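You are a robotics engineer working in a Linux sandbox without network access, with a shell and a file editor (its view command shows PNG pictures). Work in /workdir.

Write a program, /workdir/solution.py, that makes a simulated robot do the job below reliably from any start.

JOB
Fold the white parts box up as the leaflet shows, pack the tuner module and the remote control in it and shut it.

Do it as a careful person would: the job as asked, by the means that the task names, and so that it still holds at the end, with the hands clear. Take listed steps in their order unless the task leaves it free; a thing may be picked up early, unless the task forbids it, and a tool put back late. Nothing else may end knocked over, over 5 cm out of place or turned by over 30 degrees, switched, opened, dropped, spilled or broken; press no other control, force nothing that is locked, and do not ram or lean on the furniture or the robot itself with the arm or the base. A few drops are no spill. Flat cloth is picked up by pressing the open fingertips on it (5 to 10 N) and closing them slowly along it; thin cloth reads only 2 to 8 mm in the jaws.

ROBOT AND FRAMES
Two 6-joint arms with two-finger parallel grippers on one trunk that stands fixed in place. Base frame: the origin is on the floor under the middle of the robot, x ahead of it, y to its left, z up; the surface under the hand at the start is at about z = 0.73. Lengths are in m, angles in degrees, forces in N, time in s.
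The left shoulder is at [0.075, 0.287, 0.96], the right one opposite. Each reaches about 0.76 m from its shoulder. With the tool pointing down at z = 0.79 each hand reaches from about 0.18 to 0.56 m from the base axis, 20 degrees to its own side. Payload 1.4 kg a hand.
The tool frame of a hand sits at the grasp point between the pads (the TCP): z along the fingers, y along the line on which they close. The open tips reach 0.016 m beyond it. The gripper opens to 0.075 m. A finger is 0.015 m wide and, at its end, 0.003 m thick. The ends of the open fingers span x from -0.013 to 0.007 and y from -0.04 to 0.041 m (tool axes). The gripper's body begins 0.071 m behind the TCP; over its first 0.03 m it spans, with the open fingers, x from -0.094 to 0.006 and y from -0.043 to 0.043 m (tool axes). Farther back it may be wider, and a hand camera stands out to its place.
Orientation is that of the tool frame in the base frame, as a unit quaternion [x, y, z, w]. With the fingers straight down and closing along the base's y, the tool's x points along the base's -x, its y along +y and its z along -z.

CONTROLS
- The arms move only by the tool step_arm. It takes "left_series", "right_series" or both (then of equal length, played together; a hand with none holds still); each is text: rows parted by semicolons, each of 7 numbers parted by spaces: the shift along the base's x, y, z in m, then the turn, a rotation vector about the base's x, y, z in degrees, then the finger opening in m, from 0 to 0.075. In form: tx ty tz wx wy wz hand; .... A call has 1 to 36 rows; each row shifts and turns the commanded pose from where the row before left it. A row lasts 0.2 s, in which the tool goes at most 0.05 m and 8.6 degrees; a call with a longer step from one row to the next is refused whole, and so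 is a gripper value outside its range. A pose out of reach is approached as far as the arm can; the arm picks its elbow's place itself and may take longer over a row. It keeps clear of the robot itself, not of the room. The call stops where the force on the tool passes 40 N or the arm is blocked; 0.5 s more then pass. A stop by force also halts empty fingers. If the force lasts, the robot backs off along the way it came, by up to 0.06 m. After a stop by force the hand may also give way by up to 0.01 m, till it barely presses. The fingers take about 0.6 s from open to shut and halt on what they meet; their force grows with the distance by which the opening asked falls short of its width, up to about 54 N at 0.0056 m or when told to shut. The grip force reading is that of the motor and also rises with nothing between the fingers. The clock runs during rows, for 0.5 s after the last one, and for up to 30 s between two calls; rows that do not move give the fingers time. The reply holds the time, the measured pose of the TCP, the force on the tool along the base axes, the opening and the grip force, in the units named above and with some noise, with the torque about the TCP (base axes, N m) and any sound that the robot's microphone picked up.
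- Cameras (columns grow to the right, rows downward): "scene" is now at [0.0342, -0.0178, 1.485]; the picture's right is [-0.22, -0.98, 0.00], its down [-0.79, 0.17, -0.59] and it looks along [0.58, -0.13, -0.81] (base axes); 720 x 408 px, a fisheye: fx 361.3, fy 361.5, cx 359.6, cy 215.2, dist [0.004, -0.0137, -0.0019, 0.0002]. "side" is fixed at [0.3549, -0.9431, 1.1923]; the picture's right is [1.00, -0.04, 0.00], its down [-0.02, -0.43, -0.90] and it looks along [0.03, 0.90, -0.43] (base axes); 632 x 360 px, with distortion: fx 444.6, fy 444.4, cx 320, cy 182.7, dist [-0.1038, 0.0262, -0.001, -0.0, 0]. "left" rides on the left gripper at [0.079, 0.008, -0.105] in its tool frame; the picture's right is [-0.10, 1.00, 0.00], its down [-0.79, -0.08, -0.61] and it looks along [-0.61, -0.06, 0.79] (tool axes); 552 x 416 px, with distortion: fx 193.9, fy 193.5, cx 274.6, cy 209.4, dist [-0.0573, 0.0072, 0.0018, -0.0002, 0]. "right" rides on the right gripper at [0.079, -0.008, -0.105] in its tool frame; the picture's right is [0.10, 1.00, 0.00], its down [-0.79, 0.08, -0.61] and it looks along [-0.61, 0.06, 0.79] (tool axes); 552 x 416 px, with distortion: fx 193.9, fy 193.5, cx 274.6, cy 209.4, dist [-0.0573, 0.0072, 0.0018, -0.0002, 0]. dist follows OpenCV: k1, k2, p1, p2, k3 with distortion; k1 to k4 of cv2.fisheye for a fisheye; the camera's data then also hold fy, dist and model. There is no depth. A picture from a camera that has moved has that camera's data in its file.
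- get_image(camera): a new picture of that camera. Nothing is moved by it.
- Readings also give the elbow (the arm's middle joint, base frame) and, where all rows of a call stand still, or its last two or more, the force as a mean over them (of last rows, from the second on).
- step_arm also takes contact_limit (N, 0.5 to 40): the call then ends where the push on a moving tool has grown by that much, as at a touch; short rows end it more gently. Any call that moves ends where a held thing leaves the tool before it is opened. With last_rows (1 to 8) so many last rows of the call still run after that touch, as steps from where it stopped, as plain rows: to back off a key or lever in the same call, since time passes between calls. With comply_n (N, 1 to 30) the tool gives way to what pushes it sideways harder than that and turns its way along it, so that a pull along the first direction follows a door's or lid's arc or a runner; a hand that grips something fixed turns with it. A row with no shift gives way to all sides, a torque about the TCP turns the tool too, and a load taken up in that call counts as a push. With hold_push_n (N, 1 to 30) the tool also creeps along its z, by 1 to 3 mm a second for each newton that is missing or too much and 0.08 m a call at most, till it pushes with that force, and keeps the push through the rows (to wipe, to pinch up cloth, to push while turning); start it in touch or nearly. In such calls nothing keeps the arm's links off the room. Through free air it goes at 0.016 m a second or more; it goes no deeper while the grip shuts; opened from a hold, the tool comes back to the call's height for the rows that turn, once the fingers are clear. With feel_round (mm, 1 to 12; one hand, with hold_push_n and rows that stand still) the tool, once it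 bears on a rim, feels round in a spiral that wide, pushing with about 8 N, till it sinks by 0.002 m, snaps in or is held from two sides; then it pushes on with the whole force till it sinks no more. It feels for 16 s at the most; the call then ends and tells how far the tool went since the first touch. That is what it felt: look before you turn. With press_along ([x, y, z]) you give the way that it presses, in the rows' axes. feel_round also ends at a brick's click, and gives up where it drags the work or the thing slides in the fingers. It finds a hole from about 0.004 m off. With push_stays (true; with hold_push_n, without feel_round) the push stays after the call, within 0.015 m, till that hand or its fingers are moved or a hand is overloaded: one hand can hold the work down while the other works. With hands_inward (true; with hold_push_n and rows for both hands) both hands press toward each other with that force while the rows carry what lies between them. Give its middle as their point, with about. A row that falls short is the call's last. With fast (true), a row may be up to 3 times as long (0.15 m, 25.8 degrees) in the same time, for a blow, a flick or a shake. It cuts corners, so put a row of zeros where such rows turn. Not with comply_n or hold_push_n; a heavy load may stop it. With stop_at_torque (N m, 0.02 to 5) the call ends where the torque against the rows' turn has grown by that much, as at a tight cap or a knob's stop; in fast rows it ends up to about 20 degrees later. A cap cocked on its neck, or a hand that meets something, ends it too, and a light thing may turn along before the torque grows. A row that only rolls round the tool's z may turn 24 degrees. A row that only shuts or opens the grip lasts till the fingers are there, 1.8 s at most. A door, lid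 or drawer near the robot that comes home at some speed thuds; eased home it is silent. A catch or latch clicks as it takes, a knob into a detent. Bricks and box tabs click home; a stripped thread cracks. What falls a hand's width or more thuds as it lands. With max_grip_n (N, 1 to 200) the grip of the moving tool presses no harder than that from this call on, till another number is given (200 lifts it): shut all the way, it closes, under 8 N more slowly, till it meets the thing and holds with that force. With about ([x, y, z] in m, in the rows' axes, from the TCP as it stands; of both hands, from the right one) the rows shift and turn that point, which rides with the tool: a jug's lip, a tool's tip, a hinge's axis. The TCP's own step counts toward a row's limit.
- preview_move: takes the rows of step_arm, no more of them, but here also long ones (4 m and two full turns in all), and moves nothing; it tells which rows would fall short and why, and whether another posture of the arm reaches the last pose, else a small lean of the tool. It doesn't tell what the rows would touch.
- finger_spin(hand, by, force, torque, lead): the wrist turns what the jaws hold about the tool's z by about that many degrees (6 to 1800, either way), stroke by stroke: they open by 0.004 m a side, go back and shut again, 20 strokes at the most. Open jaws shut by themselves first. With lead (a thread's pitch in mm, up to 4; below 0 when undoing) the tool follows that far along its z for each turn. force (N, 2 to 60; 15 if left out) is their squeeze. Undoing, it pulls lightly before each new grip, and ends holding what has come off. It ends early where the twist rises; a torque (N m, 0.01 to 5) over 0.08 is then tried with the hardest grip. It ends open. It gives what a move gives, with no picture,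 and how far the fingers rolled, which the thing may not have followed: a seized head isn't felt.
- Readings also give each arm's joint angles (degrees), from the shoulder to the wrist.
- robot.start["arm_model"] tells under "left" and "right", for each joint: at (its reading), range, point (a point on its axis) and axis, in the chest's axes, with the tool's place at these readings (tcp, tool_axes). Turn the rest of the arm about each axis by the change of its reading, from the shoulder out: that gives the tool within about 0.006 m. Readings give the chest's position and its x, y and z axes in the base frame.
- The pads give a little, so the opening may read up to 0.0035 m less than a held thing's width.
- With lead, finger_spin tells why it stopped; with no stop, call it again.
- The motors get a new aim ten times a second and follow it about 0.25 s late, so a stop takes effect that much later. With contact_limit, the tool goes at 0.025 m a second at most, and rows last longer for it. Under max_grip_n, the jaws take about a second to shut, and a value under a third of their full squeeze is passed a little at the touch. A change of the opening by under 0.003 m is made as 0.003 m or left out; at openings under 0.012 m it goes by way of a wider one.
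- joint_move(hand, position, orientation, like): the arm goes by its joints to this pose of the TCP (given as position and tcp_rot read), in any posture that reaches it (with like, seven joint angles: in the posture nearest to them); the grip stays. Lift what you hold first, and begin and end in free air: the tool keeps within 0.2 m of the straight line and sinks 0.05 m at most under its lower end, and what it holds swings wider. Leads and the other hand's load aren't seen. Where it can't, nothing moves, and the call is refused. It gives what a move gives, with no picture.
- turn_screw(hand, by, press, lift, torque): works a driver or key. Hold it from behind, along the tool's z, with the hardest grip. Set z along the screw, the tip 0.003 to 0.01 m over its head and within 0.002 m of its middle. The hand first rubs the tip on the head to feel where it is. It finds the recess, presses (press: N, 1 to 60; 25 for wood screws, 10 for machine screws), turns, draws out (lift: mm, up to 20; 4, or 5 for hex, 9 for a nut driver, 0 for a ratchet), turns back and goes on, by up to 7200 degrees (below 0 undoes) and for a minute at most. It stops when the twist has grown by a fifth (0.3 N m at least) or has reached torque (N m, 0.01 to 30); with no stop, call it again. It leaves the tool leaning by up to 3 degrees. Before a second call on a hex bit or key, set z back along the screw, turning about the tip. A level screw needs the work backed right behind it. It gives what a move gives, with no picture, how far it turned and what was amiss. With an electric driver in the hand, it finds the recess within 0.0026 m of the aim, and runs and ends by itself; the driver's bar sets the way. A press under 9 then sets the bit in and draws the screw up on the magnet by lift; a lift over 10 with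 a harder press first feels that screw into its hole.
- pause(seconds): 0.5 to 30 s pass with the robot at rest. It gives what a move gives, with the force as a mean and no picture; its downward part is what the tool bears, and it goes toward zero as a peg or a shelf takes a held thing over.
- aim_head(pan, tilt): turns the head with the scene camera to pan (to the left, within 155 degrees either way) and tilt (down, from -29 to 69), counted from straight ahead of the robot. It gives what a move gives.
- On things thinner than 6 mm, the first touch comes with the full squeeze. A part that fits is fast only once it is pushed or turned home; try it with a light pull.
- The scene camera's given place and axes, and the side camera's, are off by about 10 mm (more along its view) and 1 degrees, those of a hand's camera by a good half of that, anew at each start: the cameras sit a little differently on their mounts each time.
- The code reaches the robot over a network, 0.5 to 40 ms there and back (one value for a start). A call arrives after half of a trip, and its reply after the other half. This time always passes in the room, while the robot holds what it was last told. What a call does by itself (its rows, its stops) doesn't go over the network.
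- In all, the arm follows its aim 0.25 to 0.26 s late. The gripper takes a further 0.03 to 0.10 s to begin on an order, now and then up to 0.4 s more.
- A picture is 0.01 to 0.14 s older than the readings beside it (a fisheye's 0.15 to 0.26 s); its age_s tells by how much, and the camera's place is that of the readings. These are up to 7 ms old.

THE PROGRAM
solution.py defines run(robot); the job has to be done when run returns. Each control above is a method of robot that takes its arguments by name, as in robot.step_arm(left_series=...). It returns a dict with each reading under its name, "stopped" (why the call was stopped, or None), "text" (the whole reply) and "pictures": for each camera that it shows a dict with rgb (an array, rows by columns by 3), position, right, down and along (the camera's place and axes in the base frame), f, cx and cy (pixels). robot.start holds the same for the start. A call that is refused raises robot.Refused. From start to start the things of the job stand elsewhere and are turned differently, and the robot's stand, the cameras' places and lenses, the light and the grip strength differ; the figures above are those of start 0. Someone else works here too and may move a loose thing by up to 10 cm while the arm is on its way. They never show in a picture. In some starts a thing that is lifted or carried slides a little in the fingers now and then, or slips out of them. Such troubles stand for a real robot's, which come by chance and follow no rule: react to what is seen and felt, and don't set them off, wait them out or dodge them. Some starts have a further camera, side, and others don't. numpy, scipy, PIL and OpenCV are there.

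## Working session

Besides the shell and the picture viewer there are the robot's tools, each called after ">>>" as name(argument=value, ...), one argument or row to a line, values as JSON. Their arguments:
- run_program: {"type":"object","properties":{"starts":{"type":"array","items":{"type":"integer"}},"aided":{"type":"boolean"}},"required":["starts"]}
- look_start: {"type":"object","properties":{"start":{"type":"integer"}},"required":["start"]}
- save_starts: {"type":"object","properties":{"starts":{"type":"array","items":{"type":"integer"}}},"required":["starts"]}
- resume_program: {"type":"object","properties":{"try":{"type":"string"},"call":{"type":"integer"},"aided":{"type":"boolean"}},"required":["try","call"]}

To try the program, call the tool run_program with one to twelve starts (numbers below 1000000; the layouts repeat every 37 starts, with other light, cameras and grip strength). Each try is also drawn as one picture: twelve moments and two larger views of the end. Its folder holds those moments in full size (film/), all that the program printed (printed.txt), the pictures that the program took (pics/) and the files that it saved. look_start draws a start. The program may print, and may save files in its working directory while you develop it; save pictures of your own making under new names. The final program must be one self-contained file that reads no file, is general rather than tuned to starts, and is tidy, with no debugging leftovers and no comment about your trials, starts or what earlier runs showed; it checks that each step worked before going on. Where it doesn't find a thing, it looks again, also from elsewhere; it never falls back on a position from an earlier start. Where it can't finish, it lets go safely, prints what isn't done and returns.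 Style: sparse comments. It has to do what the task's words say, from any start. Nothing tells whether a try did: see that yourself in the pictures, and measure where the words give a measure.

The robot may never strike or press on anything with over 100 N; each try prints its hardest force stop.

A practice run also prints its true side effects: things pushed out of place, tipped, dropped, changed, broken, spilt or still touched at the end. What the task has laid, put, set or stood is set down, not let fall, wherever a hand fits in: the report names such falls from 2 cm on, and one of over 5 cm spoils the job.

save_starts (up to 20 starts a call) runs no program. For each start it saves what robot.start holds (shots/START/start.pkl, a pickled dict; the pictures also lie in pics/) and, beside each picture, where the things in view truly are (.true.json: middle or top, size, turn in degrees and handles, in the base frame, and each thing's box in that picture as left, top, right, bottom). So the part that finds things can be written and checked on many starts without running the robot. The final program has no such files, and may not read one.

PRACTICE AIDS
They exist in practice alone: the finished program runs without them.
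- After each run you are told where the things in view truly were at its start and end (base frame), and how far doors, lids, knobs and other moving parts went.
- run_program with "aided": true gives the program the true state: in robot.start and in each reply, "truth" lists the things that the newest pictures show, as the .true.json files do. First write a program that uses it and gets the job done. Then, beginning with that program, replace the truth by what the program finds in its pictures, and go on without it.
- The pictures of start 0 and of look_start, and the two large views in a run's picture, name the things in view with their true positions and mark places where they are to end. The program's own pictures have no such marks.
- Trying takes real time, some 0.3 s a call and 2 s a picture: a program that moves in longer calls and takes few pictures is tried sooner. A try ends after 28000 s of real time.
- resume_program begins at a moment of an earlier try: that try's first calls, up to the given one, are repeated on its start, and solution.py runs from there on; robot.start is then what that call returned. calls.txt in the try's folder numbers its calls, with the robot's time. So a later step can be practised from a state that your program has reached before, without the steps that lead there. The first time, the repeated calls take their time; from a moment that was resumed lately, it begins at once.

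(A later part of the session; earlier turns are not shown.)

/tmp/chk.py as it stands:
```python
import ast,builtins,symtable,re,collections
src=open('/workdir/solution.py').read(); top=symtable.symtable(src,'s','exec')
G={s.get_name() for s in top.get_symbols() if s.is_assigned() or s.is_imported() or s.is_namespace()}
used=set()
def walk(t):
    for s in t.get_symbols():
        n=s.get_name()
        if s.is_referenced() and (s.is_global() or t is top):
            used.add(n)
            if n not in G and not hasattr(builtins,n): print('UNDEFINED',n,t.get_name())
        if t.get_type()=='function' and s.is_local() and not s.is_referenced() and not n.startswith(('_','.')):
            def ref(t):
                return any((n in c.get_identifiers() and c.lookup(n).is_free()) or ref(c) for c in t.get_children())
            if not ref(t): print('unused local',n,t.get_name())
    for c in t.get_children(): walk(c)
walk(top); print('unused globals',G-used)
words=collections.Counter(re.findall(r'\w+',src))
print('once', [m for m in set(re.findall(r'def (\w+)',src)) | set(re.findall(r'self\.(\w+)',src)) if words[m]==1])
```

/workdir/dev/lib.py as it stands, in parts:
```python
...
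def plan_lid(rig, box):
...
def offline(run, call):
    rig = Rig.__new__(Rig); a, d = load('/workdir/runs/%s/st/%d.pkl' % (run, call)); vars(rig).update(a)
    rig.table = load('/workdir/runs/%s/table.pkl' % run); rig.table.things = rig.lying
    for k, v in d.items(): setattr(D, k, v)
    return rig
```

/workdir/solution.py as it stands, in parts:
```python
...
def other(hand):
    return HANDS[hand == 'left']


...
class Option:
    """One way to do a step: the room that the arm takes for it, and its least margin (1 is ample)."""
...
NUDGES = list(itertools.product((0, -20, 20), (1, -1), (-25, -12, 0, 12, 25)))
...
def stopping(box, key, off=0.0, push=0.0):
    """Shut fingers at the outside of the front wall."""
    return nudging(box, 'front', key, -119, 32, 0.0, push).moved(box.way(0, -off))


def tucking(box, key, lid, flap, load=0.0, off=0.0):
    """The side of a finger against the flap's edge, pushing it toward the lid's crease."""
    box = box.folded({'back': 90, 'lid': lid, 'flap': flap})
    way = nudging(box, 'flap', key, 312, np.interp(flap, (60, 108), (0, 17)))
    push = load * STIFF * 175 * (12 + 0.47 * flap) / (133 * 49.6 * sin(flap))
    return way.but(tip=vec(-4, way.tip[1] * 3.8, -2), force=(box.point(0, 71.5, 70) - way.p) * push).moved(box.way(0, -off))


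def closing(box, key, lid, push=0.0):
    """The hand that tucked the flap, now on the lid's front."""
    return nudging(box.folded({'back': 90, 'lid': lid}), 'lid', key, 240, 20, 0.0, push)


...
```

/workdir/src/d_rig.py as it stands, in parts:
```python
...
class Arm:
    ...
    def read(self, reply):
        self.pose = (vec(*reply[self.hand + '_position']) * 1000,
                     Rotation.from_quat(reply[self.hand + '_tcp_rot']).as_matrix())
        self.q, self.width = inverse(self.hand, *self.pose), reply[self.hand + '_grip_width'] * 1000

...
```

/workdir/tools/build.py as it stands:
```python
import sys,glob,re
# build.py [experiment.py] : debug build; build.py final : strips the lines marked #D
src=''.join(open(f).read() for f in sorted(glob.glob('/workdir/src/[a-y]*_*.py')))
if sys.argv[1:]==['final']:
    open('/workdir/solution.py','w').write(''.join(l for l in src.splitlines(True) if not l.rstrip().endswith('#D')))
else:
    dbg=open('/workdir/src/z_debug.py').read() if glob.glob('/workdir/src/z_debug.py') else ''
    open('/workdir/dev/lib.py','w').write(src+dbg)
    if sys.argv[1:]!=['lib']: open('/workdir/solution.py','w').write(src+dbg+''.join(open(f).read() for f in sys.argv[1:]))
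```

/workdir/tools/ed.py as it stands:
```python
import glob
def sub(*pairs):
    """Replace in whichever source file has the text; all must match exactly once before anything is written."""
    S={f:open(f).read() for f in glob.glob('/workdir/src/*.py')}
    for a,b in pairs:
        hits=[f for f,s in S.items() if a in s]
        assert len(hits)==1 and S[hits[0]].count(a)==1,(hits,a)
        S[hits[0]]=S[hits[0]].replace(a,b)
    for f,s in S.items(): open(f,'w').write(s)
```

```bash
cd /workdir && PYTHONPATH=tools python - <<'E'
from ed import sub
sub(("""        helpers = [Option(rig, other(hand), key, [stopping(box, key), tucking(box, key, 58, 50, 0, 30),
                                                  tucking(box, key, 58, 110, 1), closing(box, key, 90, 10)], [], abs(key[2]) / 60)
                   for key in NUDGES if key[0] == 0]
""", """        # A forward pitch brings the gripper's body down on the lid's edge.
        helpers = [Option(rig, other(hand), key, [stopping(box, key), tucking(box, key, 58, 50, 0, 30),
                                                  tucking(box, key, 58, 110, 1), closing(box, key, 90, 10)],
                          [], max(key[2] / 15, -key[2] / 60))
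                   for key in NUDGES if key[0] == 0]
"""))
E
python tools/build.py final && python /tmp/chk.py | tail -2; diff /tmp/solution_089.py solution.py; grep -n -i -E "trial|debug|earlier|pickle|open\(|truth|\bD\.|note\(|imwrite|\.save|start [0-9]" solution.py; grep -n "print(" solution.py; grep -n "#" solution.py | grep -v -- "-----" | cut -c1-170; head -24 solution.py; python -m py_compile solution.py
```

```text
unused globals {'child', 'run'}
once []
1473c1473
<         under = under.moved(Z * max(TABLE + 5 - under.p[2], 0)).but(force=-Z * 1.5)
---
>         under = under.moved(Z * max(TABLE + 5 - under.p[2], 0)).but(force=-Z * 2)
1485c1485
<     rig.go(hand, entry[-1])
---
>     rig.play({hand: line(*entry[-2:], 7)})
1785a1786
>         # A forward pitch brings the gripper's body down on the lid's edge.
1787c1788,1789
<                                                   tucking(box, key, 58, 110, 1), closing(box, key, 90, 10)], [], abs(key[2]) / 60)
---
>                                                   tucking(box, key, 58, 110, 1), closing(box, key, 90, 10)],
>                           [], max(key[2] / 15, -key[2] / 60))
2128:            print(f'Trying again to {step.name}: {trouble}.')
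2145:        print('The box is folded, packed and shut.')
2147:        print(f'Stopped, as {trouble}. Not done: {", ".join(left)}.')
2151:            print(f'The hands may not be clear: {trouble}.')
462:# Ways to fit a picture: how far the box may have moved, the grids to search, the reaches of the edge search.
1026:                # The robot keeps its commanded pose clear of itself, and takes a far one for being blocked.
1193:        # A hard squeeze in the lift would break the inner crease, which would then take the whole roll.
1283:    # The crease goes soft under the load. Pressed too deep, a side wall bends its ears backward.
1304:# The least angle at which an ear has to stay, and how far it is bent for that.
1786:        # A forward pitch brings the gripper's body down on the lid's edge.
2096:    # Ears are left to the hands' cameras, as the head's sees them edge on.
"""Folds the parts box, packs the tuner module and the remote control in it and shuts it.

Lengths are in mm, angles in degrees, forces in N. The box frame has its origin under the middle
of the base, X toward the right side, Y toward the lid and Z up.
"""
import contextlib
import copy
import functools
import itertools
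import re

import cv2
import numpy as np
from numpy.linalg import norm
from scipy.ndimage import map_coordinates
from scipy.optimize import least_squares
from scipy.spatial.distance import cdist
from scipy.spatial.transform import Rotation

HANDS = ('left', 'right')
TABLE = 730.0
X, Y, Z = np.eye(3)
ZERO = np.zeros(3)
```

```bash
cd /workdir && cat src/j_place.py | sed -n '/^def arrange/,$p'; cat > /tmp/pl.py <<'E'
import sys,pickle,glob; sys.path.insert(0,'/workdir/dev')
print(open('/workdir/src/z_debug.py').read().split('def begin')[1][:2600])
E
python /tmp/pl.py
```

```text
def arrange(rig, steps, eager):
    """The options for the first of these steps, once the box stands where they can be done."""
    for _ in range(4):
        margin, *options = steps[0].plan(rig, rig.box)
        goal = make_room(rig, steps) if eager or margin < 0.3 * steps[0].need else None
        if goal is None:
            break
        for _ in range(3):
            off = goal - place_of(rig.box)
            if norm(off[:2]) > 8 or abs(off[2]) > 2.5 or not _:
                (shift if standing_sides(rig.box) else drag)(rig, goal)
        eager = False
    margin, *options = steps[0].plan(rig, rig.box) if goal else (margin, *options)
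    if margin < 0:
        raise Trouble(f'the hands do not reach to {steps[0].name}')
    note(rig, None, '==', steps[0].name, *[(o.hand, *(fmt(np.ravel(k)) if not isinstance(k, str) else k for k in o.key)) for o in options], '%.2f' % margin, 'at', fmt(place_of(rig.box)))  #D
    return options
(robot, state=None):
    sys.stdout = open('log.txt', 'w', buffering=1)
    import types; sys.modules.setdefault(Rig.__module__, types.SimpleNamespace(**globals()))
    if not state:
        take_truth(robot.start); return Rig(robot)
    rig = Rig.__new__(Rig); rig.carrying = None; rig.heard = ''; a, d = load('/workdir/runs/%s/st/%d.pkl' % state); vars(rig).update(a)
    rig.table = load('/workdir/runs/%s/table.pkl' % state[0]); rig.table.things = rig.lying; del rig.lying
    for k, v in d.items(): setattr(D, k, v)
    rig.robot, rig.reply = robot, robot.start; take_truth(robot.start)
    for arm in rig.arms.values(): arm.read(robot.start)
    return rig

def overlay(cam, shape, balls, scale=2):
    e = Outline(cam, shape, balls, (180, 570)); off, found = e.measure(cam, 2); im = cv2.resize(cam.rgb[..., ::-1], None, fx=scale, fy=scale, interpolation=cv2.INTER_CUBIC).copy()
    for p, o, f in zip(e.at, off, found): cv2.circle(im, tuple(np.round((p + 0.5) * scale - 0.5).astype(int).tolist()), 1, (0, 200, 0) if f and abs(o) < 1.2 else (255, 100, 0) if f else (0, 0, 255), -1)
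    return im

def carry_on(robot, state, name, stop=None):
    rig = begin(robot, state); going = False
    try:
        for g, group in enumerate(stages(rig.first, rig.things)):
            for k, st in enumerate(group):
                going |= name in st.name
                if going:
                    perform(rig, group[k:], k == 0 and g > 0)
                    if stop and stop in st.name: return
    except Trouble as e: print('STOPPED', e); let_go(rig)
    note(rig, None, 'END', {short(n): v for n, v in D.angles.items()})
def offline(run, call):
    rig = Rig.__new__(Rig); a, d = load('/workdir/runs/%s/st/%d.pkl' % (run, call)); vars(rig).update(a)
    rig.table = load('/workdir/runs/%s/table.pkl' % run); rig.table.things = rig.lying
    for k, v in d.items(): setattr(D, k, v)
    return rig
```

```bash
cd /workdir && python tools/build.py lib >/dev/null; cat > /tmp/pl.py <<'E'
import sys,re,os; sys.path.insert(0,'/workdir/dev')
import lib; from lib import *
import __main__, types
for run in ('083_start218','083_start219','076_start136','075_start119','076_start139','083_start212','083_start203'):
    n=[int(l.split()[0]) for l in open(f'runs/{run}/log.txt') if '== shut the lid' in l][0]
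    while not os.path.exists(f'runs/{run}/st/{n}.pkl'): n-=1
    try:
        rig=offline(run,n); rig.failed=set()
        m,a,b=plan_lid(rig,rig.box); print(run,n,'%.2f'%m,a.hand,a.key,b.key)
    except Exception as e: print(run,'ERR',repr(e)[:100])
E
python /tmp/pl.py; python tools/build.py final >/dev/null; cp solution.py /tmp/solution_094.py; rm -rf /tmp/src_094; cp -r src /tmp/src_094; md5sum solution.py
```

```text
083_start218 463 0.51 left (0, -1, -12) (0, -1, 0)
083_start219 490 0.99 left (0, -1, 25) (0, -1, 0)
076_start136 501 0.48 left (0, -1, 12) (0, -1, -12)
075_start119 456 0.95 right (0, 1, -12) (0, 1, 0)
076_start139 593 1.00 left (0, -1, 12) (0, -1, 0)
083_start212 507 1.00 left (0, -1, 0) (0, -1, 0)
083_start203 470 1.00 right (0, 1, 0) (0, 1, 0)
c16630b75a63d6475649c6e041d90f26  solution.py
```

>>> run_program(
  starts=[260,262,265,267,270,273,279,284,286,290,292,294],
)

```text
start 260: the program ran to its end; ended at 1153 s after 567 calls; force stops 2, the hardest at 47 N; side effects: none; picture: runs/094_start260/film.png
truly, at the start (base frame, m): white parts box middle [0.414, 0.189, 0.731], turned 145.0 degrees; tuner module middle [0.464, 0.487, 0.738], turned 27.0 degrees; white parts box inside top [0.413, 0.188, 0.733], turned 145.0 degrees; remote control middle [0.381, -0.241, 0.738], turned -119.0 degrees; spacer ring middle [0.388, -0.435, 0.745], turned -90.0 degrees; red magnet ring middle [0.383, -0.5, 0.745], turned -105.0 degrees; green magnet ring middle [0.288, -0.436, 0.745], turned -78.0 degrees; magnet carrier middle [0.528, -0.45, 0.751], turned -90.0 degrees; blue magnet ring middle [0.288, -0.502, 0.745], turned -78.0 degrees; ring board middle [0.338, -0.535, 0.737], turned -90.0 degrees; green magnet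 ring middle [0.383, -0.568, 0.745], turned -105.0 degrees; spacer ring middle [0.293, -0.569, 0.745], turned -90.0 degrees; yoke clamp middle [0.528, -0.53, 0.734], turned -90.0 degrees; white parts box right side middle [0.311, 0.262, 0.731], turned to -0.0 degrees (shut 90.0, open 0.0); white parts box right front ear middle [0.367, 0.342, 0.731], turned to -0.0 degrees (shut 90.0, open 0.0); blue magnet ring middle [0.383, -0.634, 0.745], turned -105.0 degrees
truly, at the end (base frame, m): white parts box middle [0.406, 0.011, 0.731], turned -180.0 degrees; tuner module middle [0.393, 0.029, 0.741], turned -89.0 degrees; white parts box inside top [0.406, 0.009, 0.733], turned -180.0 degrees; remote control middle [0.408, -0.025, 0.741], turned -89.0 degrees; green magnet ring middle [0.288, -0.436, 0.745], turned -78.0 degrees; spacer ring middle [0.388, -0.435, 0.745], turned -90.0 degrees; blue magnet ring middle [0.288, -0.502, 0.745], turned -78.0 degrees; red magnet ring middle [0.383, -0.5, 0.745], turned -105.0 degrees; ring board middle [0.338, -0.535, 0.737], turned -90.0 degrees; spacer ring middle [0.293, -0.569, 0.745], turned -90.0 degrees; green magnet ring middle [0.383, -0.568, 0.745], turned -105.0 degrees; white parts box wall top middle [0.405, 0.08, 0.79], turned to 80.8 degrees (shut 90.0, open 0.0); white parts box right front ear middle [0.338, 0.079, 0.761], turned to 89.6 degrees (shut 90.0, open 0.0); magnet carrier middle [0.528, -0.45, 0.751], turned -90.0 degrees; white parts box front wall middle [0.405, 0.083, 0.761], turned to 89.6 degrees (shut 90.0, open 0.0); white parts box inner wall middle [0.405, 0.076, 0.762], turned to 98.4 degrees (shut 90.0, open 0.0)
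truly, parts that move: white parts box right side turns from 90 (shut) to 0 (open) degrees: -0 at the start, -0 to 146.6 on the way, 89.8 at the end; white parts box right front ear turns from 90 (shut) to 0 (open) degrees: -0 at the start, -24.3 to 144.3 on the way, 89.6 at the end; white parts box right back ear turns from 90 (shut) to 0 (open) degrees: 0 at the start, -24.5 to 161.3 on the way, 91.7 at the end; white parts box front wall turns from 90 (shut) to 0 (open) degrees: -0 at the start, -0.2 to 89.8 on the way, 89.6 at the end; white parts box wall top turns from 90 (shut) to 0 (open) degrees: -0 at the start, -0 to 96.8 on the way, 80.8 at the end; white parts box back wall turns from 90 (shut) to 0 (open) degrees: -0 at the start, -1.3 to 90.6 on the way, 88.1 at the end; white parts box inner wall turns from 90 (shut) to 0 (open) degrees: -0 at the start, -0.3 to 104.9 on the way, 98.4 at the end; white parts box left side turns from 90 (shut) to 0 (open) degrees: -0 at the start, -0 to 145.9 on the way, 89.8 at the end
Trying again to roll the front wall over the ears: a move was cut short: stopped in row 3 (left hand): the force on the tool passed its limit at 40 N (the readings are from after the stop); the commanded pose is now the measured one.
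The box is folded, packed and shut.

start 262: the program ran to its end; ended at 1127 s after 575 calls; force stops 2, the hardest at 40 N; side effects: none; picture: runs/094_start262/film.png
truly, at the start (base frame, m): white parts box middle [0.401, 0.124, 0.731], turned 177.0 degrees; tuner module middle [0.42, 0.398, 0.738], turned 146.0 degrees; white parts box inside top [0.401, 0.122, 0.733], turned 177.0 degrees; remote control middle [0.313, -0.347, 0.738], turned 104.0 degrees; white parts box right front ear middle [0.281, 0.228, 0.731], turned to -0.0 degrees (shut 90.0, open 0.0); white parts box front wall middle [0.407, 0.225, 0.731], turned to -0.0 degrees (shut 90.0, open 0.0); white parts box right side middle [0.276, 0.131, 0.731], turned to -0.0 degrees (shut 90.0, open 0.0); white parts box wall top middle [0.409, 0.257, 0.731], turned to -0.0 degrees (shut 90.0, open 0.0); white parts box inner wall middle [0.41, 0.289, 0.731], turned to -0.0 degrees (shut 90.0, open 0.0); white parts box right lid wing middle [0.277, -0.069, 0.731], turned to 0.0 degrees (shut 90.0, open 0.0); white parts box right back ear middle [0.271, 0.033, 0.731], turned to 0.0 degrees (shut 90.0, open 0.0); white parts box lid middle [0.391, -0.072, 0.731], turned to -0.0 degrees (shut 90.0, open 0.0); white parts box back wall middle [0.396, 0.023, 0.731], turned to -0.0 degrees (shut 90.0, open 0.0); white parts box lid flap middle [0.386, -0.163, 0.731], turned to -0.0 degrees (shut 90.0, open 0.0); white parts box left front ear middle [0.532, 0.215, 0.731], turned to -0.0 degrees (shut 90.0, open 0.0); white parts box left side middle [0.527, 0.117, 0.731], turned to 0.0 degrees (shut 90.0, open 0.0)
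truly, at the end (base frame, m): white parts box middle [0.378, 0.029, 0.731], turned -179.0 degrees; tuner module middle [0.374, 0.048, 0.741], turned 90.0 degrees; white parts box inside top [0.378, 0.028, 0.733], turned -179.0 degrees; remote control middle [0.379, -0.007, 0.741], turned 91.0 degrees; green magnet ring middle [0.288, -0.486, 0.745], turned -78.0 degrees; spacer ring middle [0.388, -0.485, 0.745], turned -90.0 degrees; blue magnet ring middle [0.288, -0.552, 0.745], turned -78.0 degrees; white parts box wall top middle [0.377, 0.098, 0.79], turned to 80.3 degrees (shut 90.0, open 0.0); red magnet ring middle [0.383, -0.55, 0.745], turned -105.0 degrees; white parts box right front ear middle [0.309, 0.097, 0.761], turned to 89.6 degrees (shut 90.0, open 0.0); white parts box front wall middle [0.376, 0.101, 0.761], turned to 89.6 degrees (shut 90.0, open 0.0); white parts box inner wall middle [0.377, 0.094, 0.762], turned to 98.9 degrees (shut 90.0, open 0.0); white parts box lid flap middle [0.377, 0.09, 0.76], turned to 85.8 degrees (shut 90.0, open 0.0); ring board middle [0.338, -0.585, 0.737], turned -90.0 degrees; white parts box left front ear middle [0.444, 0.099, 0.761], turned to 89.6 degrees (shut 90.0, open 0.0); spacer ring middle [0.293, -0.619, 0.745], turned -90.0 degrees
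truly, parts that move: white parts box right front ear turns from 90 (shut) to 0 (open) degrees: -0 at the start, -18.3 to 144.8 on the way, 89.6 at the end; white parts box front wall turns from 90 (shut) to 0 (open) degrees: -0 at the start, -0.2 to 89.9 on the way, 89.6 at the end; white parts box right side turns from 90 (shut) to 0 (open) degrees: -0 at the start, -0 to 144.6 on the way, 89.6 at the end; white parts box wall top turns from 90 (shut) to 0 (open) degrees: -0 at the start, -0.2 to 96.9 on the way, 80.3 at the end; white parts box inner wall turns from 90 (shut) to 0 (open) degrees: -0 at the start, -0.2 to 109.3 on the way, 98.9 at the end; white parts box right lid wing turns from 90 (shut) to 0 (open) degrees: 0 at the start, 0 to 166.3 on the way, 98.3 at the end; white parts box right back ear turns from 90 (shut) to 0 (open) degrees: 0 at the start, -18.5 to 162 on the way, 89.9 at the end; white parts box lid turns from 90 (shut) to 0 (open) degrees: -0 at the start, -0.2 to 94.1 on the way, 94.1 at the end
Trying again to bend up the left side: a move was cut short: stopped in row 8 (left hand): the arm was blocked (hand on something outside); the commanded pose is now the measured one.
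The box is folded, packed and shut.

start 265: the program ran to its end; ended at 1132 s after 545 calls; force stops 0; side effects: none; picture: runs/094_start265/film.png
truly, at the start (base frame, m): white parts box middle [0.509, 0.204, 0.731], turned 153.0 degrees; tuner module middle [0.332, 0.457, 0.738], turned 175.0 degrees; white parts box inside top [0.508, 0.202, 0.733], turned 153.0 degrees; remote control middle [0.436, -0.21, 0.738], turned -101.0 degrees; white parts box right lid wing middle [0.317, 0.078, 0.731], turned to 0.0 degrees (shut 90.0, open 0.0); white parts box lid flap middle [0.378, -0.052, 0.731], turned to -0.0 degrees (shut 90.0, open 0.0); white parts box lid middle [0.419, 0.029, 0.731], turned to -0.0 degrees (shut 90.0, open 0.0); white parts box right back ear middle [0.353, 0.174, 0.731], turned to 0.0 degrees (shut 90.0, open 0.0); white parts box right side middle [0.397, 0.261, 0.731], turned to -0.0 degrees (shut 90.0, open 0.0); white parts box right front ear middle [0.442, 0.348, 0.731], turned to -0.0 degrees (shut 90.0, open 0.0); white parts box back wall middle [0.463, 0.114, 0.731], turned to -0.0 degrees (shut 90.0, open 0.0); white parts box left lid wing middle [0.519, -0.026, 0.731], turned to 0.0 degrees (shut 90.0, open 0.0); white parts box front wall middle [0.555, 0.293, 0.731], turned to -0.0 degrees (shut 90.0, open 0.0); white parts box wall top middle [0.57, 0.322, 0.731], turned to -0.0 degrees (shut 90.0, open 0.0); white parts box left back ear middle [0.576, 0.059, 0.731], turned to 0.0 degrees (shut 90.0, open 0.0); white parts box inner wall middle [0.584, 0.35, 0.731], turned to -0.0 degrees (shut 90.0, open 0.0)
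truly, at the end (base frame, m): white parts box middle [0.376, 0.057, 0.731], turned -172.0 degrees; tuner module middle [0.371, 0.077, 0.741], turned 98.0 degrees; white parts box inside top [0.376, 0.056, 0.733], turned -172.0 degrees; remote control middle [0.375, 0.021, 0.741], turned -82.0 degrees; green magnet ring middle [0.338, -0.486, 0.745], turned -78.0 degrees; white parts box wall top middle [0.367, 0.125, 0.79], turned to 80.6 degrees (shut 90.0, open 0.0); spacer ring middle [0.438, -0.485, 0.745], turned -90.0 degrees; white parts box front wall middle [0.366, 0.129, 0.761], turned to 89.6 degrees (shut 90.0, open 0.0); blue magnet ring middle [0.338, -0.552, 0.745], turned -78.0 degrees; white parts box right front ear middle [0.3, 0.116, 0.761], turned to 89.6 degrees (shut 90.0, open 0.0); white parts box inner wall middle [0.367, 0.122, 0.762], turned to 98.6 degrees (shut 90.0, open 0.0); white parts box lid flap middle [0.368, 0.117, 0.76], turned to 86.0 degrees (shut 90.0, open 0.0); white parts box left front ear middle [0.433, 0.134, 0.761], turned to 89.6 degrees (shut 90.0, open 0.0); red magnet ring middle [0.433, -0.55, 0.745], turned -105.0 degrees; ring board middle [0.388, -0.585, 0.737], turned -90.0 degrees; white parts box lid middle [0.377, 0.051, 0.787], turned to 93.9 degrees (shut 90.0, open 0.0)
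truly, parts that move: white parts box right lid wing turns from 90 (shut) to 0 (open) degrees: 0 at the start, 0 to 170.4 on the way, 101.1 at the end; white parts box lid flap turns from 90 (shut) to 0 (open) degrees: -0 at the start, -0 to 109.9 on the way, 86 at the end; white parts box lid turns from 90 (shut) to 0 (open) degrees: -0 at the start, -0.4 to 93.9 on the way, 93.9 at the end; white parts box right back ear turns from 90 (shut) to 0 (open) degrees: 0 at the start, -27.8 to 162 on the way, 94.4 at the end; white parts box right side turns from 90 (shut) to 0 (open) degrees: -0 at the start, -0 to 147.9 on the way, 89.9 at the end; white parts box right front ear turns from 90 (shut) to 0 (open) degrees: -0 at the start, -27.8 to 145.9 on the way, 89.6 at the end; white parts box back wall turns from 90 (shut) to 0 (open) degrees: -0 at the start, -0.3 to 90.6 on the way, 88.4 at the end; white parts box left lid wing turns from 90 (shut) to 0 (open) degrees: 0 at the start, 0 to 171.7 on the way, 101.8 at the end
The box is folded, packed and shut.

start 267: the program ran to its end; ended at 1272 s after 616 calls; force stops 1, the hardest at 40 N; side effects: none; picture: runs/094_start267/film.png
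truly, at the start (base frame, m): white parts box middle [0.449, -0.049, 0.731], turned -135.0 degrees; tuner module middle [0.345, 0.237, 0.738], turned -107.0 degrees; white parts box inside top [0.451, -0.05, 0.733], turned -135.0 degrees; remote control middle [0.548, -0.387, 0.738], turned 84.0 degrees; green magnet ring middle [0.338, -0.536, 0.745], turned -78.0 degrees; blue magnet ring middle [0.338, -0.602, 0.745], turned -78.0 degrees; spacer ring middle [0.343, -0.669, 0.745], turned -90.0 degrees; ring board middle [0.388, -0.635, 0.737], turned -90.0 degrees; red magnet ring middle [0.433, -0.6, 0.745], turned -105.0 degrees; spacer ring middle [0.438, -0.535, 0.745], turned -90.0 degrees; white parts box inner wall middle [0.333, 0.068, 0.731], turned to -0.0 degrees (shut 90.0, open 0.0); green magnet ring middle [0.433, -0.668, 0.745], turned -105.0 degrees; white parts box wall top middle [0.356, 0.045, 0.731], turned to -0.0 degrees (shut 90.0, open 0.0); red magnet ring middle [0.338, -0.736, 0.745], turned -78.0 degrees; white parts box front wall middle [0.378, 0.022, 0.731], turned to -0.0 degrees (shut 90.0, open 0.0); white parts box right front ear middle [0.292, -0.068, 0.731], turned to -0.0 degrees (shut 90.0, open 0.0)
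truly, at the end (base frame, m): white parts box middle [0.403, -0.035, 0.731], turned 179.0 degrees; tuner module middle [0.395, -0.017, 0.741], turned -92.0 degrees; white parts box inside top [0.403, -0.036, 0.733], turned 179.0 degrees; remote control middle [0.397, -0.071, 0.741], turned 90.0 degrees; green magnet ring middle [0.338, -0.536, 0.745], turned -78.0 degrees; white parts box right back ear middle [0.334, -0.1, 0.761], turned to 91.3 degrees (shut 90.0, open 0.0); spacer ring middle [0.438, -0.535, 0.745], turned -90.0 degrees; white parts box back wall middle [0.401, -0.107, 0.761], turned to 88.1 degrees (shut 90.0, open 0.0); blue magnet ring middle [0.338, -0.602, 0.745], turned -78.0 degrees; white parts box left back ear middle [0.468, -0.104, 0.761], turned to 91.4 degrees (shut 90.0, open 0.0); red magnet ring middle [0.433, -0.6, 0.745], turned -105.0 degrees; white parts box lid middle [0.403, -0.042, 0.788], turned to 93.5 degrees (shut 90.0, open 0.0); white parts box right lid wing middle [0.314, -0.037, 0.766], turned to 99.3 degrees (shut 90.0, open 0.0); white parts box right front ear middle [0.337, 0.035, 0.761], turned to 89.6 degrees (shut 90.0, open 0.0); white parts box wall top middle [0.405, 0.034, 0.79], turned to 80.2 degrees (shut 90.0, open 0.0); white parts box right side middle [0.306, -0.032, 0.761], turned to 89.6 degrees (shut 90.0, open 0.0)
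truly, parts that move: white parts box inner wall turns from 90 (shut) to 0 (open) degrees: -0 at the start, -1.5 to 110.6 on the way, 99 at the end; white parts box wall top turns from 90 (shut) to 0 (open) degrees: -0 at the start, -0.1 to 96.6 on the way, 80.2 at the end; white parts box front wall turns from 90 (shut) to 0 (open) degrees: -0 at the start, -0.3 to 90 on the way, 89.6 at the end; white parts box right front ear turns from 90 (shut) to 0 (open) degrees: -0 at the start, -24.9 to 144.8 on the way, 89.6 at the end; white parts box right back ear turns from 90 (shut) to 0 (open) degrees: 0 at the start, -25.2 to 164.4 on the way, 91.3 at the end; white parts box right side turns from 90 (shut) to 0 (open) degrees: -0 at the start, -0 to 146.9 on the way, 89.6 at the end; white parts box right lid wing turns from 90 (shut) to 0 (open) degrees: 0 at the start, 0 to 167.4 on the way, 99.3 at the end; white parts box left front ear turns from 90 (shut) to 0 (open) degrees: -0 at the start, -29 to 145.1 on the way, 89.6 at the end
Trying again to crease the left side: it does not look done.
Trying again to fold in the right front ear: a move was cut short: stopped in row 15 (left hand): the force on the tool passed its limit at 40 N (the readings are from after the stop); the commanded pose is now the measured one.
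Trying again to bend the top of the front wall: the top bends no further.
Trying again to crease the right wing: it does not look done.
The box is folded, packed and shut.

start 270: the program ran to its end; ended at 999 s after 486 calls; force stops 0; side effects: none; picture: runs/094_start270/film.png
truly, at the start (base frame, m): white parts box middle [0.432, 0.116, 0.731], turned -175.0 degrees; tuner module middle [0.612, 0.375, 0.738], turned -98.0 degrees; white parts box inside top [0.432, 0.114, 0.733], turned -175.0 degrees; remote control middle [0.613, -0.264, 0.738], turned -35.0 degrees; green magnet ring middle [0.388, -0.436, 0.745], turned -78.0 degrees; blue magnet ring middle [0.388, -0.502, 0.745], turned -78.0 degrees; spacer ring middle [0.393, -0.569, 0.745], turned -90.0 degrees; ring board middle [0.438, -0.535, 0.737], turned -90.0 degrees; spacer ring middle [0.488, -0.435, 0.745], turned -90.0 degrees; red magnet ring middle [0.483, -0.5, 0.745], turned -105.0 degrees; red magnet ring middle [0.388, -0.636, 0.745], turned -78.0 degrees; green magnet ring middle [0.483, -0.568, 0.745], turned -105.0 degrees; blue magnet ring middle [0.483, -0.634, 0.745], turned -105.0 degrees; white parts box inner wall middle [0.418, 0.281, 0.731], turned to -0.0 degrees (shut 90.0, open 0.0); white parts box lid flap middle [0.457, -0.17, 0.731], turned to -0.0 degrees (shut 90.0, open 0.0); white parts box right front ear middle [0.299, 0.203, 0.731], turned to -0.0 degrees (shut 90.0, open 0.0)
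truly, at the end (base frame, m): white parts box middle [0.405, -0.001, 0.731], turned -180.0 degrees; tuner module middle [0.387, 0.017, 0.741], turned -90.0 degrees; white parts box inside top [0.405, -0.003, 0.733], turned -180.0 degrees; remote control middle [0.401, -0.037, 0.741], turned -90.0 degrees; green magnet ring middle [0.388, -0.436, 0.745], turned -78.0 degrees; blue magnet ring middle [0.388, -0.502, 0.745], turned -78.0 degrees; spacer ring middle [0.488, -0.435, 0.745], turned -90.0 degrees; red magnet ring middle [0.483, -0.5, 0.745], turned -105.0 degrees; spacer ring middle [0.393, -0.569, 0.745], turned -90.0 degrees; ring board middle [0.438, -0.535, 0.737], turned -90.0 degrees; white parts box wall top middle [0.405, 0.067, 0.79], turned to 79.9 degrees (shut 90.0, open 0.0); white parts box right back ear middle [0.338, -0.067, 0.761], turned to 95.1 degrees (shut 90.0, open 0.0); white parts box back wall middle [0.405, -0.074, 0.761], turned to 88.5 degrees (shut 90.0, open 0.0); white parts box front wall middle [0.405, 0.071, 0.761], turned to 89.6 degrees (shut 90.0, open 0.0); white parts box inner wall middle [0.405, 0.063, 0.762], turned to 99.3 degrees (shut 90.0, open 0.0); white parts box lid flap middle [0.405, 0.059, 0.761], turned to 86.8 degrees (shut 90.0, open 0.0)
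truly, parts that move: white parts box inner wall turns from 90 (shut) to 0 (open) degrees: -0 at the start, -0 to 109.3 on the way, 99.3 at the end; white parts box lid flap turns from 90 (shut) to 0 (open) degrees: -0 at the start, -0 to 114.6 on the way, 86.8 at the end; white parts box right front ear turns from 90 (shut) to 0 (open) degrees: -0 at the start, -23.1 to 142.9 on the way, 89.6 at the end; white parts box wall top turns from 90 (shut) to 0 (open) degrees: -0 at the start, -0.1 to 96.5 on the way, 79.9 at the end; white parts box front wall turns from 90 (shut) to 0 (open) degrees: -0 at the start, -0.2 to 89.9 on the way, 89.6 at the end; white parts box right side turns from 90 (shut) to 0 (open) degrees: -0 at the start, -0 to 146.2 on the way, 89.7 at the end; white parts box right lid wing turns from 90 (shut) to 0 (open) degrees: 0 at the start, 0 to 168.8 on the way, 100.2 at the end; white parts box left side turns from 90 (shut) to 0 (open) degrees: 0 at the start, 0 to 146.9 on the way, 89.7 at the end
The box is folded, packed and shut.

start 273: the program ran to its end; ended at 1102 s after 555 calls; force stops 0; side effects: none; picture: runs/094_start273/film.png
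truly, at the start (base frame, m): white parts box middle [0.457, -0.013, 0.731], turned -8.0 degrees; tuner module middle [0.299, 0.371, 0.738], turned -108.0 degrees; white parts box inside top [0.457, -0.011, 0.733], turned -8.0 degrees; remote control middle [0.402, -0.348, 0.738], turned -22.0 degrees; white parts box inner wall middle [0.435, -0.176, 0.731], turned to -0.0 degrees (shut 90.0, open 0.0); white parts box wall top middle [0.439, -0.145, 0.731], turned to -0.0 degrees (shut 90.0, open 0.0); white parts box left front ear middle [0.32, -0.093, 0.731], turned to -0.0 degrees (shut 90.0, open 0.0); white parts box front wall middle [0.444, -0.113, 0.731], turned to -0.0 degrees (shut 90.0, open 0.0); white parts box left back ear middle [0.346, 0.101, 0.731], turned to 0.0 degrees (shut 90.0, open 0.0); white parts box left lid wing middle [0.371, 0.2, 0.731], turned to 0.0 degrees (shut 90.0, open 0.0); white parts box left side middle [0.333, 0.004, 0.731], turned to 0.0 degrees (shut 90.0, open 0.0); white parts box back wall middle [0.47, 0.087, 0.731], turned to -0.0 degrees (shut 90.0, open 0.0); white parts box right front ear middle [0.568, -0.126, 0.731], turned to -0.0 degrees (shut 90.0, open 0.0); white parts box lid middle [0.483, 0.182, 0.731], turned to -0.0 degrees (shut 90.0, open 0.0); white parts box lid flap middle [0.495, 0.272, 0.731], turned to -0.0 degrees (shut 90.0, open 0.0); white parts box right side middle [0.582, -0.03, 0.731], turned to -0.0 degrees (shut 90.0, open 0.0)
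truly, at the end (base frame, m): white parts box middle [0.391, -0.015, 0.731], turned 0.0 degrees; tuner module middle [0.38, -0.038, 0.741], turned -89.0 degrees; white parts box inside top [0.391, -0.013, 0.733], turned 0.0 degrees; remote control middle [0.389, 0.017, 0.741], turned 91.0 degrees; white parts box wall top middle [0.391, -0.083, 0.79], turned to 81.1 degrees (shut 90.0, open 0.0); green magnet ring middle [0.288, -0.586, 0.745], turned -78.0 degrees; white parts box left front ear middle [0.324, -0.083, 0.761], turned to 89.6 degrees (shut 90.0, open 0.0); white parts box front wall middle [0.391, -0.086, 0.761], turned to 89.6 degrees (shut 90.0, open 0.0); spacer ring middle [0.388, -0.585, 0.745], turned -90.0 degrees; white parts box inner wall middle [0.391, -0.079, 0.762], turned to 98.1 degrees (shut 90.0, open 0.0); white parts box lid flap middle [0.391, -0.075, 0.761], turned to 86.6 degrees (shut 90.0, open 0.0); white parts box left back ear middle [0.324, 0.051, 0.761], turned to 94.4 degrees (shut 90.0, open 0.0); white parts box back wall middle [0.391, 0.058, 0.761], turned to 88.4 degrees (shut 90.0, open 0.0); white parts box right front ear middle [0.458, -0.083, 0.761], turned to 89.6 degrees (shut 90.0, open 0.0); blue magnet ring middle [0.288, -0.652, 0.745], turned -78.0 degrees; white parts box left side middle [0.294, -0.015, 0.761], turned to 89.7 degrees (shut 90.0, open 0.0)
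truly, parts that move: white parts box inner wall turns from 90 (shut) to 0 (open) degrees: -0 at the start, -1.4 to 109.1 on the way, 98.1 at the end; white parts box wall top turns from 90 (shut) to 0 (open) degrees: -0 at the start, -0.1 to 96.7 on the way, 81.1 at the end; white parts box left front ear turns from 90 (shut) to 0 (open) degrees: -0 at the start, -24.2 to 143.6 on the way, 89.6 at the end; white parts box front wall turns from 90 (shut) to 0 (open) degrees: -0 at the start, -0.2 to 89.9 on the way, 89.6 at the end; white parts box left back ear turns from 90 (shut) to 0 (open) degrees: 0 at the start, -24.5 to 161.5 on the way, 94.4 at the end; white parts box left lid wing turns from 90 (shut) to 0 (open) degrees: 0 at the start, 0 to 167.1 on the way, 99.2 at the end; white parts box left side turns from 90 (shut) to 0 (open) degrees: 0 at the start, 0 to 146.6 on the way, 89.7 at the end; white parts box back wall turns from 90 (shut) to 0 (open) degrees: -0 at the start, -1.2 to 90.6 on the way, 88.4 at the end
The box is folded, packed and shut.

start 279: the program ran to its end; ended at 1203 s after 593 calls; force stops 0; side effects: none; picture: runs/094_start279/film.png
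truly, at the start (base frame, m): white parts box middle [0.504, -0.022, 0.731], turned -164.0 degrees; tuner module middle [0.412, 0.381, 0.738], turned 31.0 degrees; white parts box inside top [0.505, -0.023, 0.733], turned -164.0 degrees; remote control middle [0.464, -0.373, 0.738], turned -146.0 degrees; white parts box inner wall middle [0.46, 0.137, 0.731], turned to -0.0 degrees (shut 90.0, open 0.0); white parts box wall top middle [0.469, 0.107, 0.731], turned to -0.0 degrees (shut 90.0, open 0.0); white parts box right front ear middle [0.357, 0.039, 0.731], turned to -0.0 degrees (shut 90.0, open 0.0); white parts box right side middle [0.383, -0.055, 0.731], turned to 0.0 degrees (shut 90.0, open 0.0); white parts box front wall middle [0.477, 0.075, 0.731], turned to -0.0 degrees (shut 90.0, open 0.0); white parts box right back ear middle [0.41, -0.149, 0.731], turned to 0.0 degrees (shut 90.0, open 0.0); white parts box right lid wing middle [0.448, -0.244, 0.731], turned to 0.0 degrees (shut 90.0, open 0.0); white parts box back wall middle [0.531, -0.119, 0.731], turned to -0.0 degrees (shut 90.0, open 0.0); white parts box left front ear middle [0.599, 0.106, 0.731], turned to -0.0 degrees (shut 90.0, open 0.0); white parts box lid middle [0.557, -0.211, 0.731], turned to -0.0 degrees (shut 90.0, open 0.0); white parts box left side middle [0.625, 0.012, 0.731], turned to 0.0 degrees (shut 90.0, open 0.0); white parts box lid flap middle [0.581, -0.298, 0.731], turned to -0.0 degrees (shut 90.0, open 0.0)
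truly, at the end (base frame, m): white parts box middle [0.447, 0.025, 0.731], turned -175.0 degrees; tuner module middle [0.433, 0.042, 0.741], turned -85.0 degrees; white parts box inside top [0.447, 0.023, 0.733], turned -175.0 degrees; remote control middle [0.442, -0.011, 0.741], turned -85.0 degrees; white parts box right front ear middle [0.373, 0.087, 0.761], turned to 89.6 degrees (shut 90.0, open 0.0); white parts box wall top middle [0.44, 0.093, 0.79], turned to 80.6 degrees (shut 90.0, open 0.0); white parts box front wall middle [0.44, 0.096, 0.761], turned to 89.6 degrees (shut 90.0, open 0.0); white parts box inner wall middle [0.441, 0.089, 0.762], turned to 98.6 degrees (shut 90.0, open 0.0); white parts box lid flap middle [0.441, 0.085, 0.763], turned to 87.0 degrees (shut 90.0, open 0.0); green magnet ring middle [0.438, -0.586, 0.745], turned -78.0 degrees; white parts box right back ear middle [0.386, -0.048, 0.761], turned to 92.4 degrees (shut 90.0, open 0.0); white parts box left front ear middle [0.507, 0.099, 0.761], turned to 89.6 degrees (shut 90.0, open 0.0); white parts box right side middle [0.35, 0.016, 0.761], turned to 89.6 degrees (shut 90.0, open 0.0); white parts box right lid wing middle [0.359, 0.013, 0.767], turned to 101.0 degrees (shut 90.0, open 0.0); white parts box back wall middle [0.453, -0.047, 0.761], turned to 88.1 degrees (shut 90.0, open 0.0); white parts box lid middle [0.447, 0.018, 0.788], turned to 92.9 degrees (shut 90.0, open 0.0)
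truly, parts that move: white parts box inner wall turns from 90 (shut) to 0 (open) degrees: -0 at the start, -1.4 to 104.2 on the way, 98.6 at the end; white parts box wall top turns from 90 (shut) to 0 (open) degrees: -0 at the start, -0 to 96.4 on the way, 80.6 at the end; white parts box right front ear turns from 90 (shut) to 0 (open) degrees: -0 at the start, -24.4 to 144.8 on the way, 89.6 at the end; white parts box right side turns from 90 (shut) to 0 (open) degrees: 0 at the start, 0 to 146.7 on the way, 89.6 at the end; white parts box front wall turns from 90 (shut) to 0 (open) degrees: -0 at the start, -0.3 to 89.8 on the way, 89.6 at the end; white parts box right back ear turns from 90 (shut) to 0 (open) degrees: 0 at the start, -24.7 to 164 on the way, 92.4 at the end; white parts box right lid wing turns from 90 (shut) to 0 (open) degrees: 0 at the start, 0 to 171.2 on the way, 101 at the end; white parts box back wall turns from 90 (shut) to 0 (open) degrees: -0 at the start, -1.4 to 90.6 on the way, 88.1 at the end
Trying again to crease the left side: a move was cut short: stopped in row 19 (left hand): the arm was blocked (hand on something outside); the commanded pose is now the measured one.
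The box is folded, packed and shut.

start 284: the program ran to its end; ended at 1050 s after 524 calls; force stops 0; side effects: none; picture: runs/094_start284/film.png
truly, at the start (base frame, m): white parts box middle [0.319, 0.01, 0.731], turned 10.0 degrees; tuner module middle [0.477, 0.273, 0.738], turned 91.0 degrees; white parts box inside top [0.318, 0.012, 0.733], turned 10.0 degrees; remote control middle [0.322, -0.358, 0.738], turned 150.0 degrees; white parts box inner wall middle [0.348, -0.152, 0.731], turned to -0.0 degrees (shut 90.0, open 0.0); white parts box wall top middle [0.342, -0.121, 0.731], turned to -0.0 degrees (shut 90.0, open 0.0); white parts box front wall middle [0.336, -0.089, 0.731], turned to -0.0 degrees (shut 90.0, open 0.0); white parts box left front ear middle [0.212, -0.108, 0.731], turned to -0.0 degrees (shut 90.0, open 0.0); white parts box lid flap middle [0.268, 0.293, 0.731], turned to -0.0 degrees (shut 90.0, open 0.0); white parts box left side middle [0.195, -0.012, 0.731], turned to 0.0 degrees (shut 90.0, open 0.0); white parts box right front ear middle [0.459, -0.064, 0.731], turned to -0.0 degrees (shut 90.0, open 0.0); white parts box right side middle [0.442, 0.032, 0.731], turned to -0.0 degrees (shut 90.0, open 0.0); white parts box lid middle [0.284, 0.203, 0.731], turned to -0.0 degrees (shut 90.0, open 0.0); white parts box right lid wing middle [0.395, 0.227, 0.731], turned to 0.0 degrees (shut 90.0, open 0.0); white parts box back wall middle [0.301, 0.109, 0.731], turned to -0.0 degrees (shut 90.0, open 0.0); white parts box left back ear middle [0.178, 0.084, 0.731], turned to 0.0 degrees (shut 90.0, open 0.0)
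truly, at the end (base frame, m): white parts box middle [0.392, 0.022, 0.731], turned 3.0 degrees; tuner module middle [0.388, 0.001, 0.741], turned 91.0 degrees; white parts box inside top [0.392, 0.024, 0.733], turned 3.0 degrees; remote control middle [0.394, 0.055, 0.741], turned 93.0 degrees; spacer ring middle [0.338, -0.485, 0.745], turned -90.0 degrees; green magnet ring middle [0.238, -0.486, 0.745], turned -78.0 degrees; red magnet ring middle [0.333, -0.55, 0.745], turned -105.0 degrees; blue magnet ring middle [0.238, -0.552, 0.745], turned -78.0 degrees; magnet carrier middle [0.478, -0.5, 0.751], turned -90.0 degrees; white parts box left back ear middle [0.321, 0.085, 0.761], turned to 92.5 degrees (shut 90.0, open 0.0); white parts box back wall middle [0.388, 0.094, 0.761], turned to 88.2 degrees (shut 90.0, open 0.0); ring board middle [0.288, -0.585, 0.737], turned -90.0 degrees; white parts box left front ear middle [0.329, -0.05, 0.761], turned to 89.6 degrees (shut 90.0, open 0.0); white parts box wall top middle [0.396, -0.046, 0.79], turned to 80.6 degrees (shut 90.0, open 0.0); green magnet ring middle [0.333, -0.618, 0.745], turned -105.0 degrees; white parts box right back ear middle [0.456, 0.092, 0.761], turned to 92.7 degrees (shut 90.0, open 0.0)
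truly, parts that move: white parts box inner wall turns from 90 (shut) to 0 (open) degrees: -0 at the start, -0.2 to 110.2 on the way, 98.6 at the end; white parts box wall top turns from 90 (shut) to 0 (open) degrees: -0 at the start, -0.1 to 96.5 on the way, 80.6 at the end; white parts box front wall turns from 90 (shut) to 0 (open) degrees: -0 at the start, -0.3 to 90 on the way, 89.6 at the end; white parts box left front ear turns from 90 (shut) to 0 (open) degrees: -0 at the start, -31.7 to 143.6 on the way, 89.6 at the end; white parts box lid flap turns from 90 (shut) to 0 (open) degrees: -0 at the start, -0 to 114.8 on the way, 86.1 at the end; white parts box left side turns from 90 (shut) to 0 (open) degrees: 0 at the start, 0 to 148.6 on the way, 89.7 at the end; white parts box right front ear turns from 90 (shut) to 0 (open) degrees: -0 at the start, -23.4 to 143.2 on the way, 89.6 at the end; white parts box right side turns from 90 (shut) to 0 (open) degrees: -0 at the start, -0 to 146.3 on the way, 89.7 at the end
Trying again to bend up the right side: the right side bends no further.
The box is folded, packed and shut.

start 286: the program ran to its end; ended at 1124 s after 559 calls; force stops 0; side effects: none; picture: runs/094_start286/film.png
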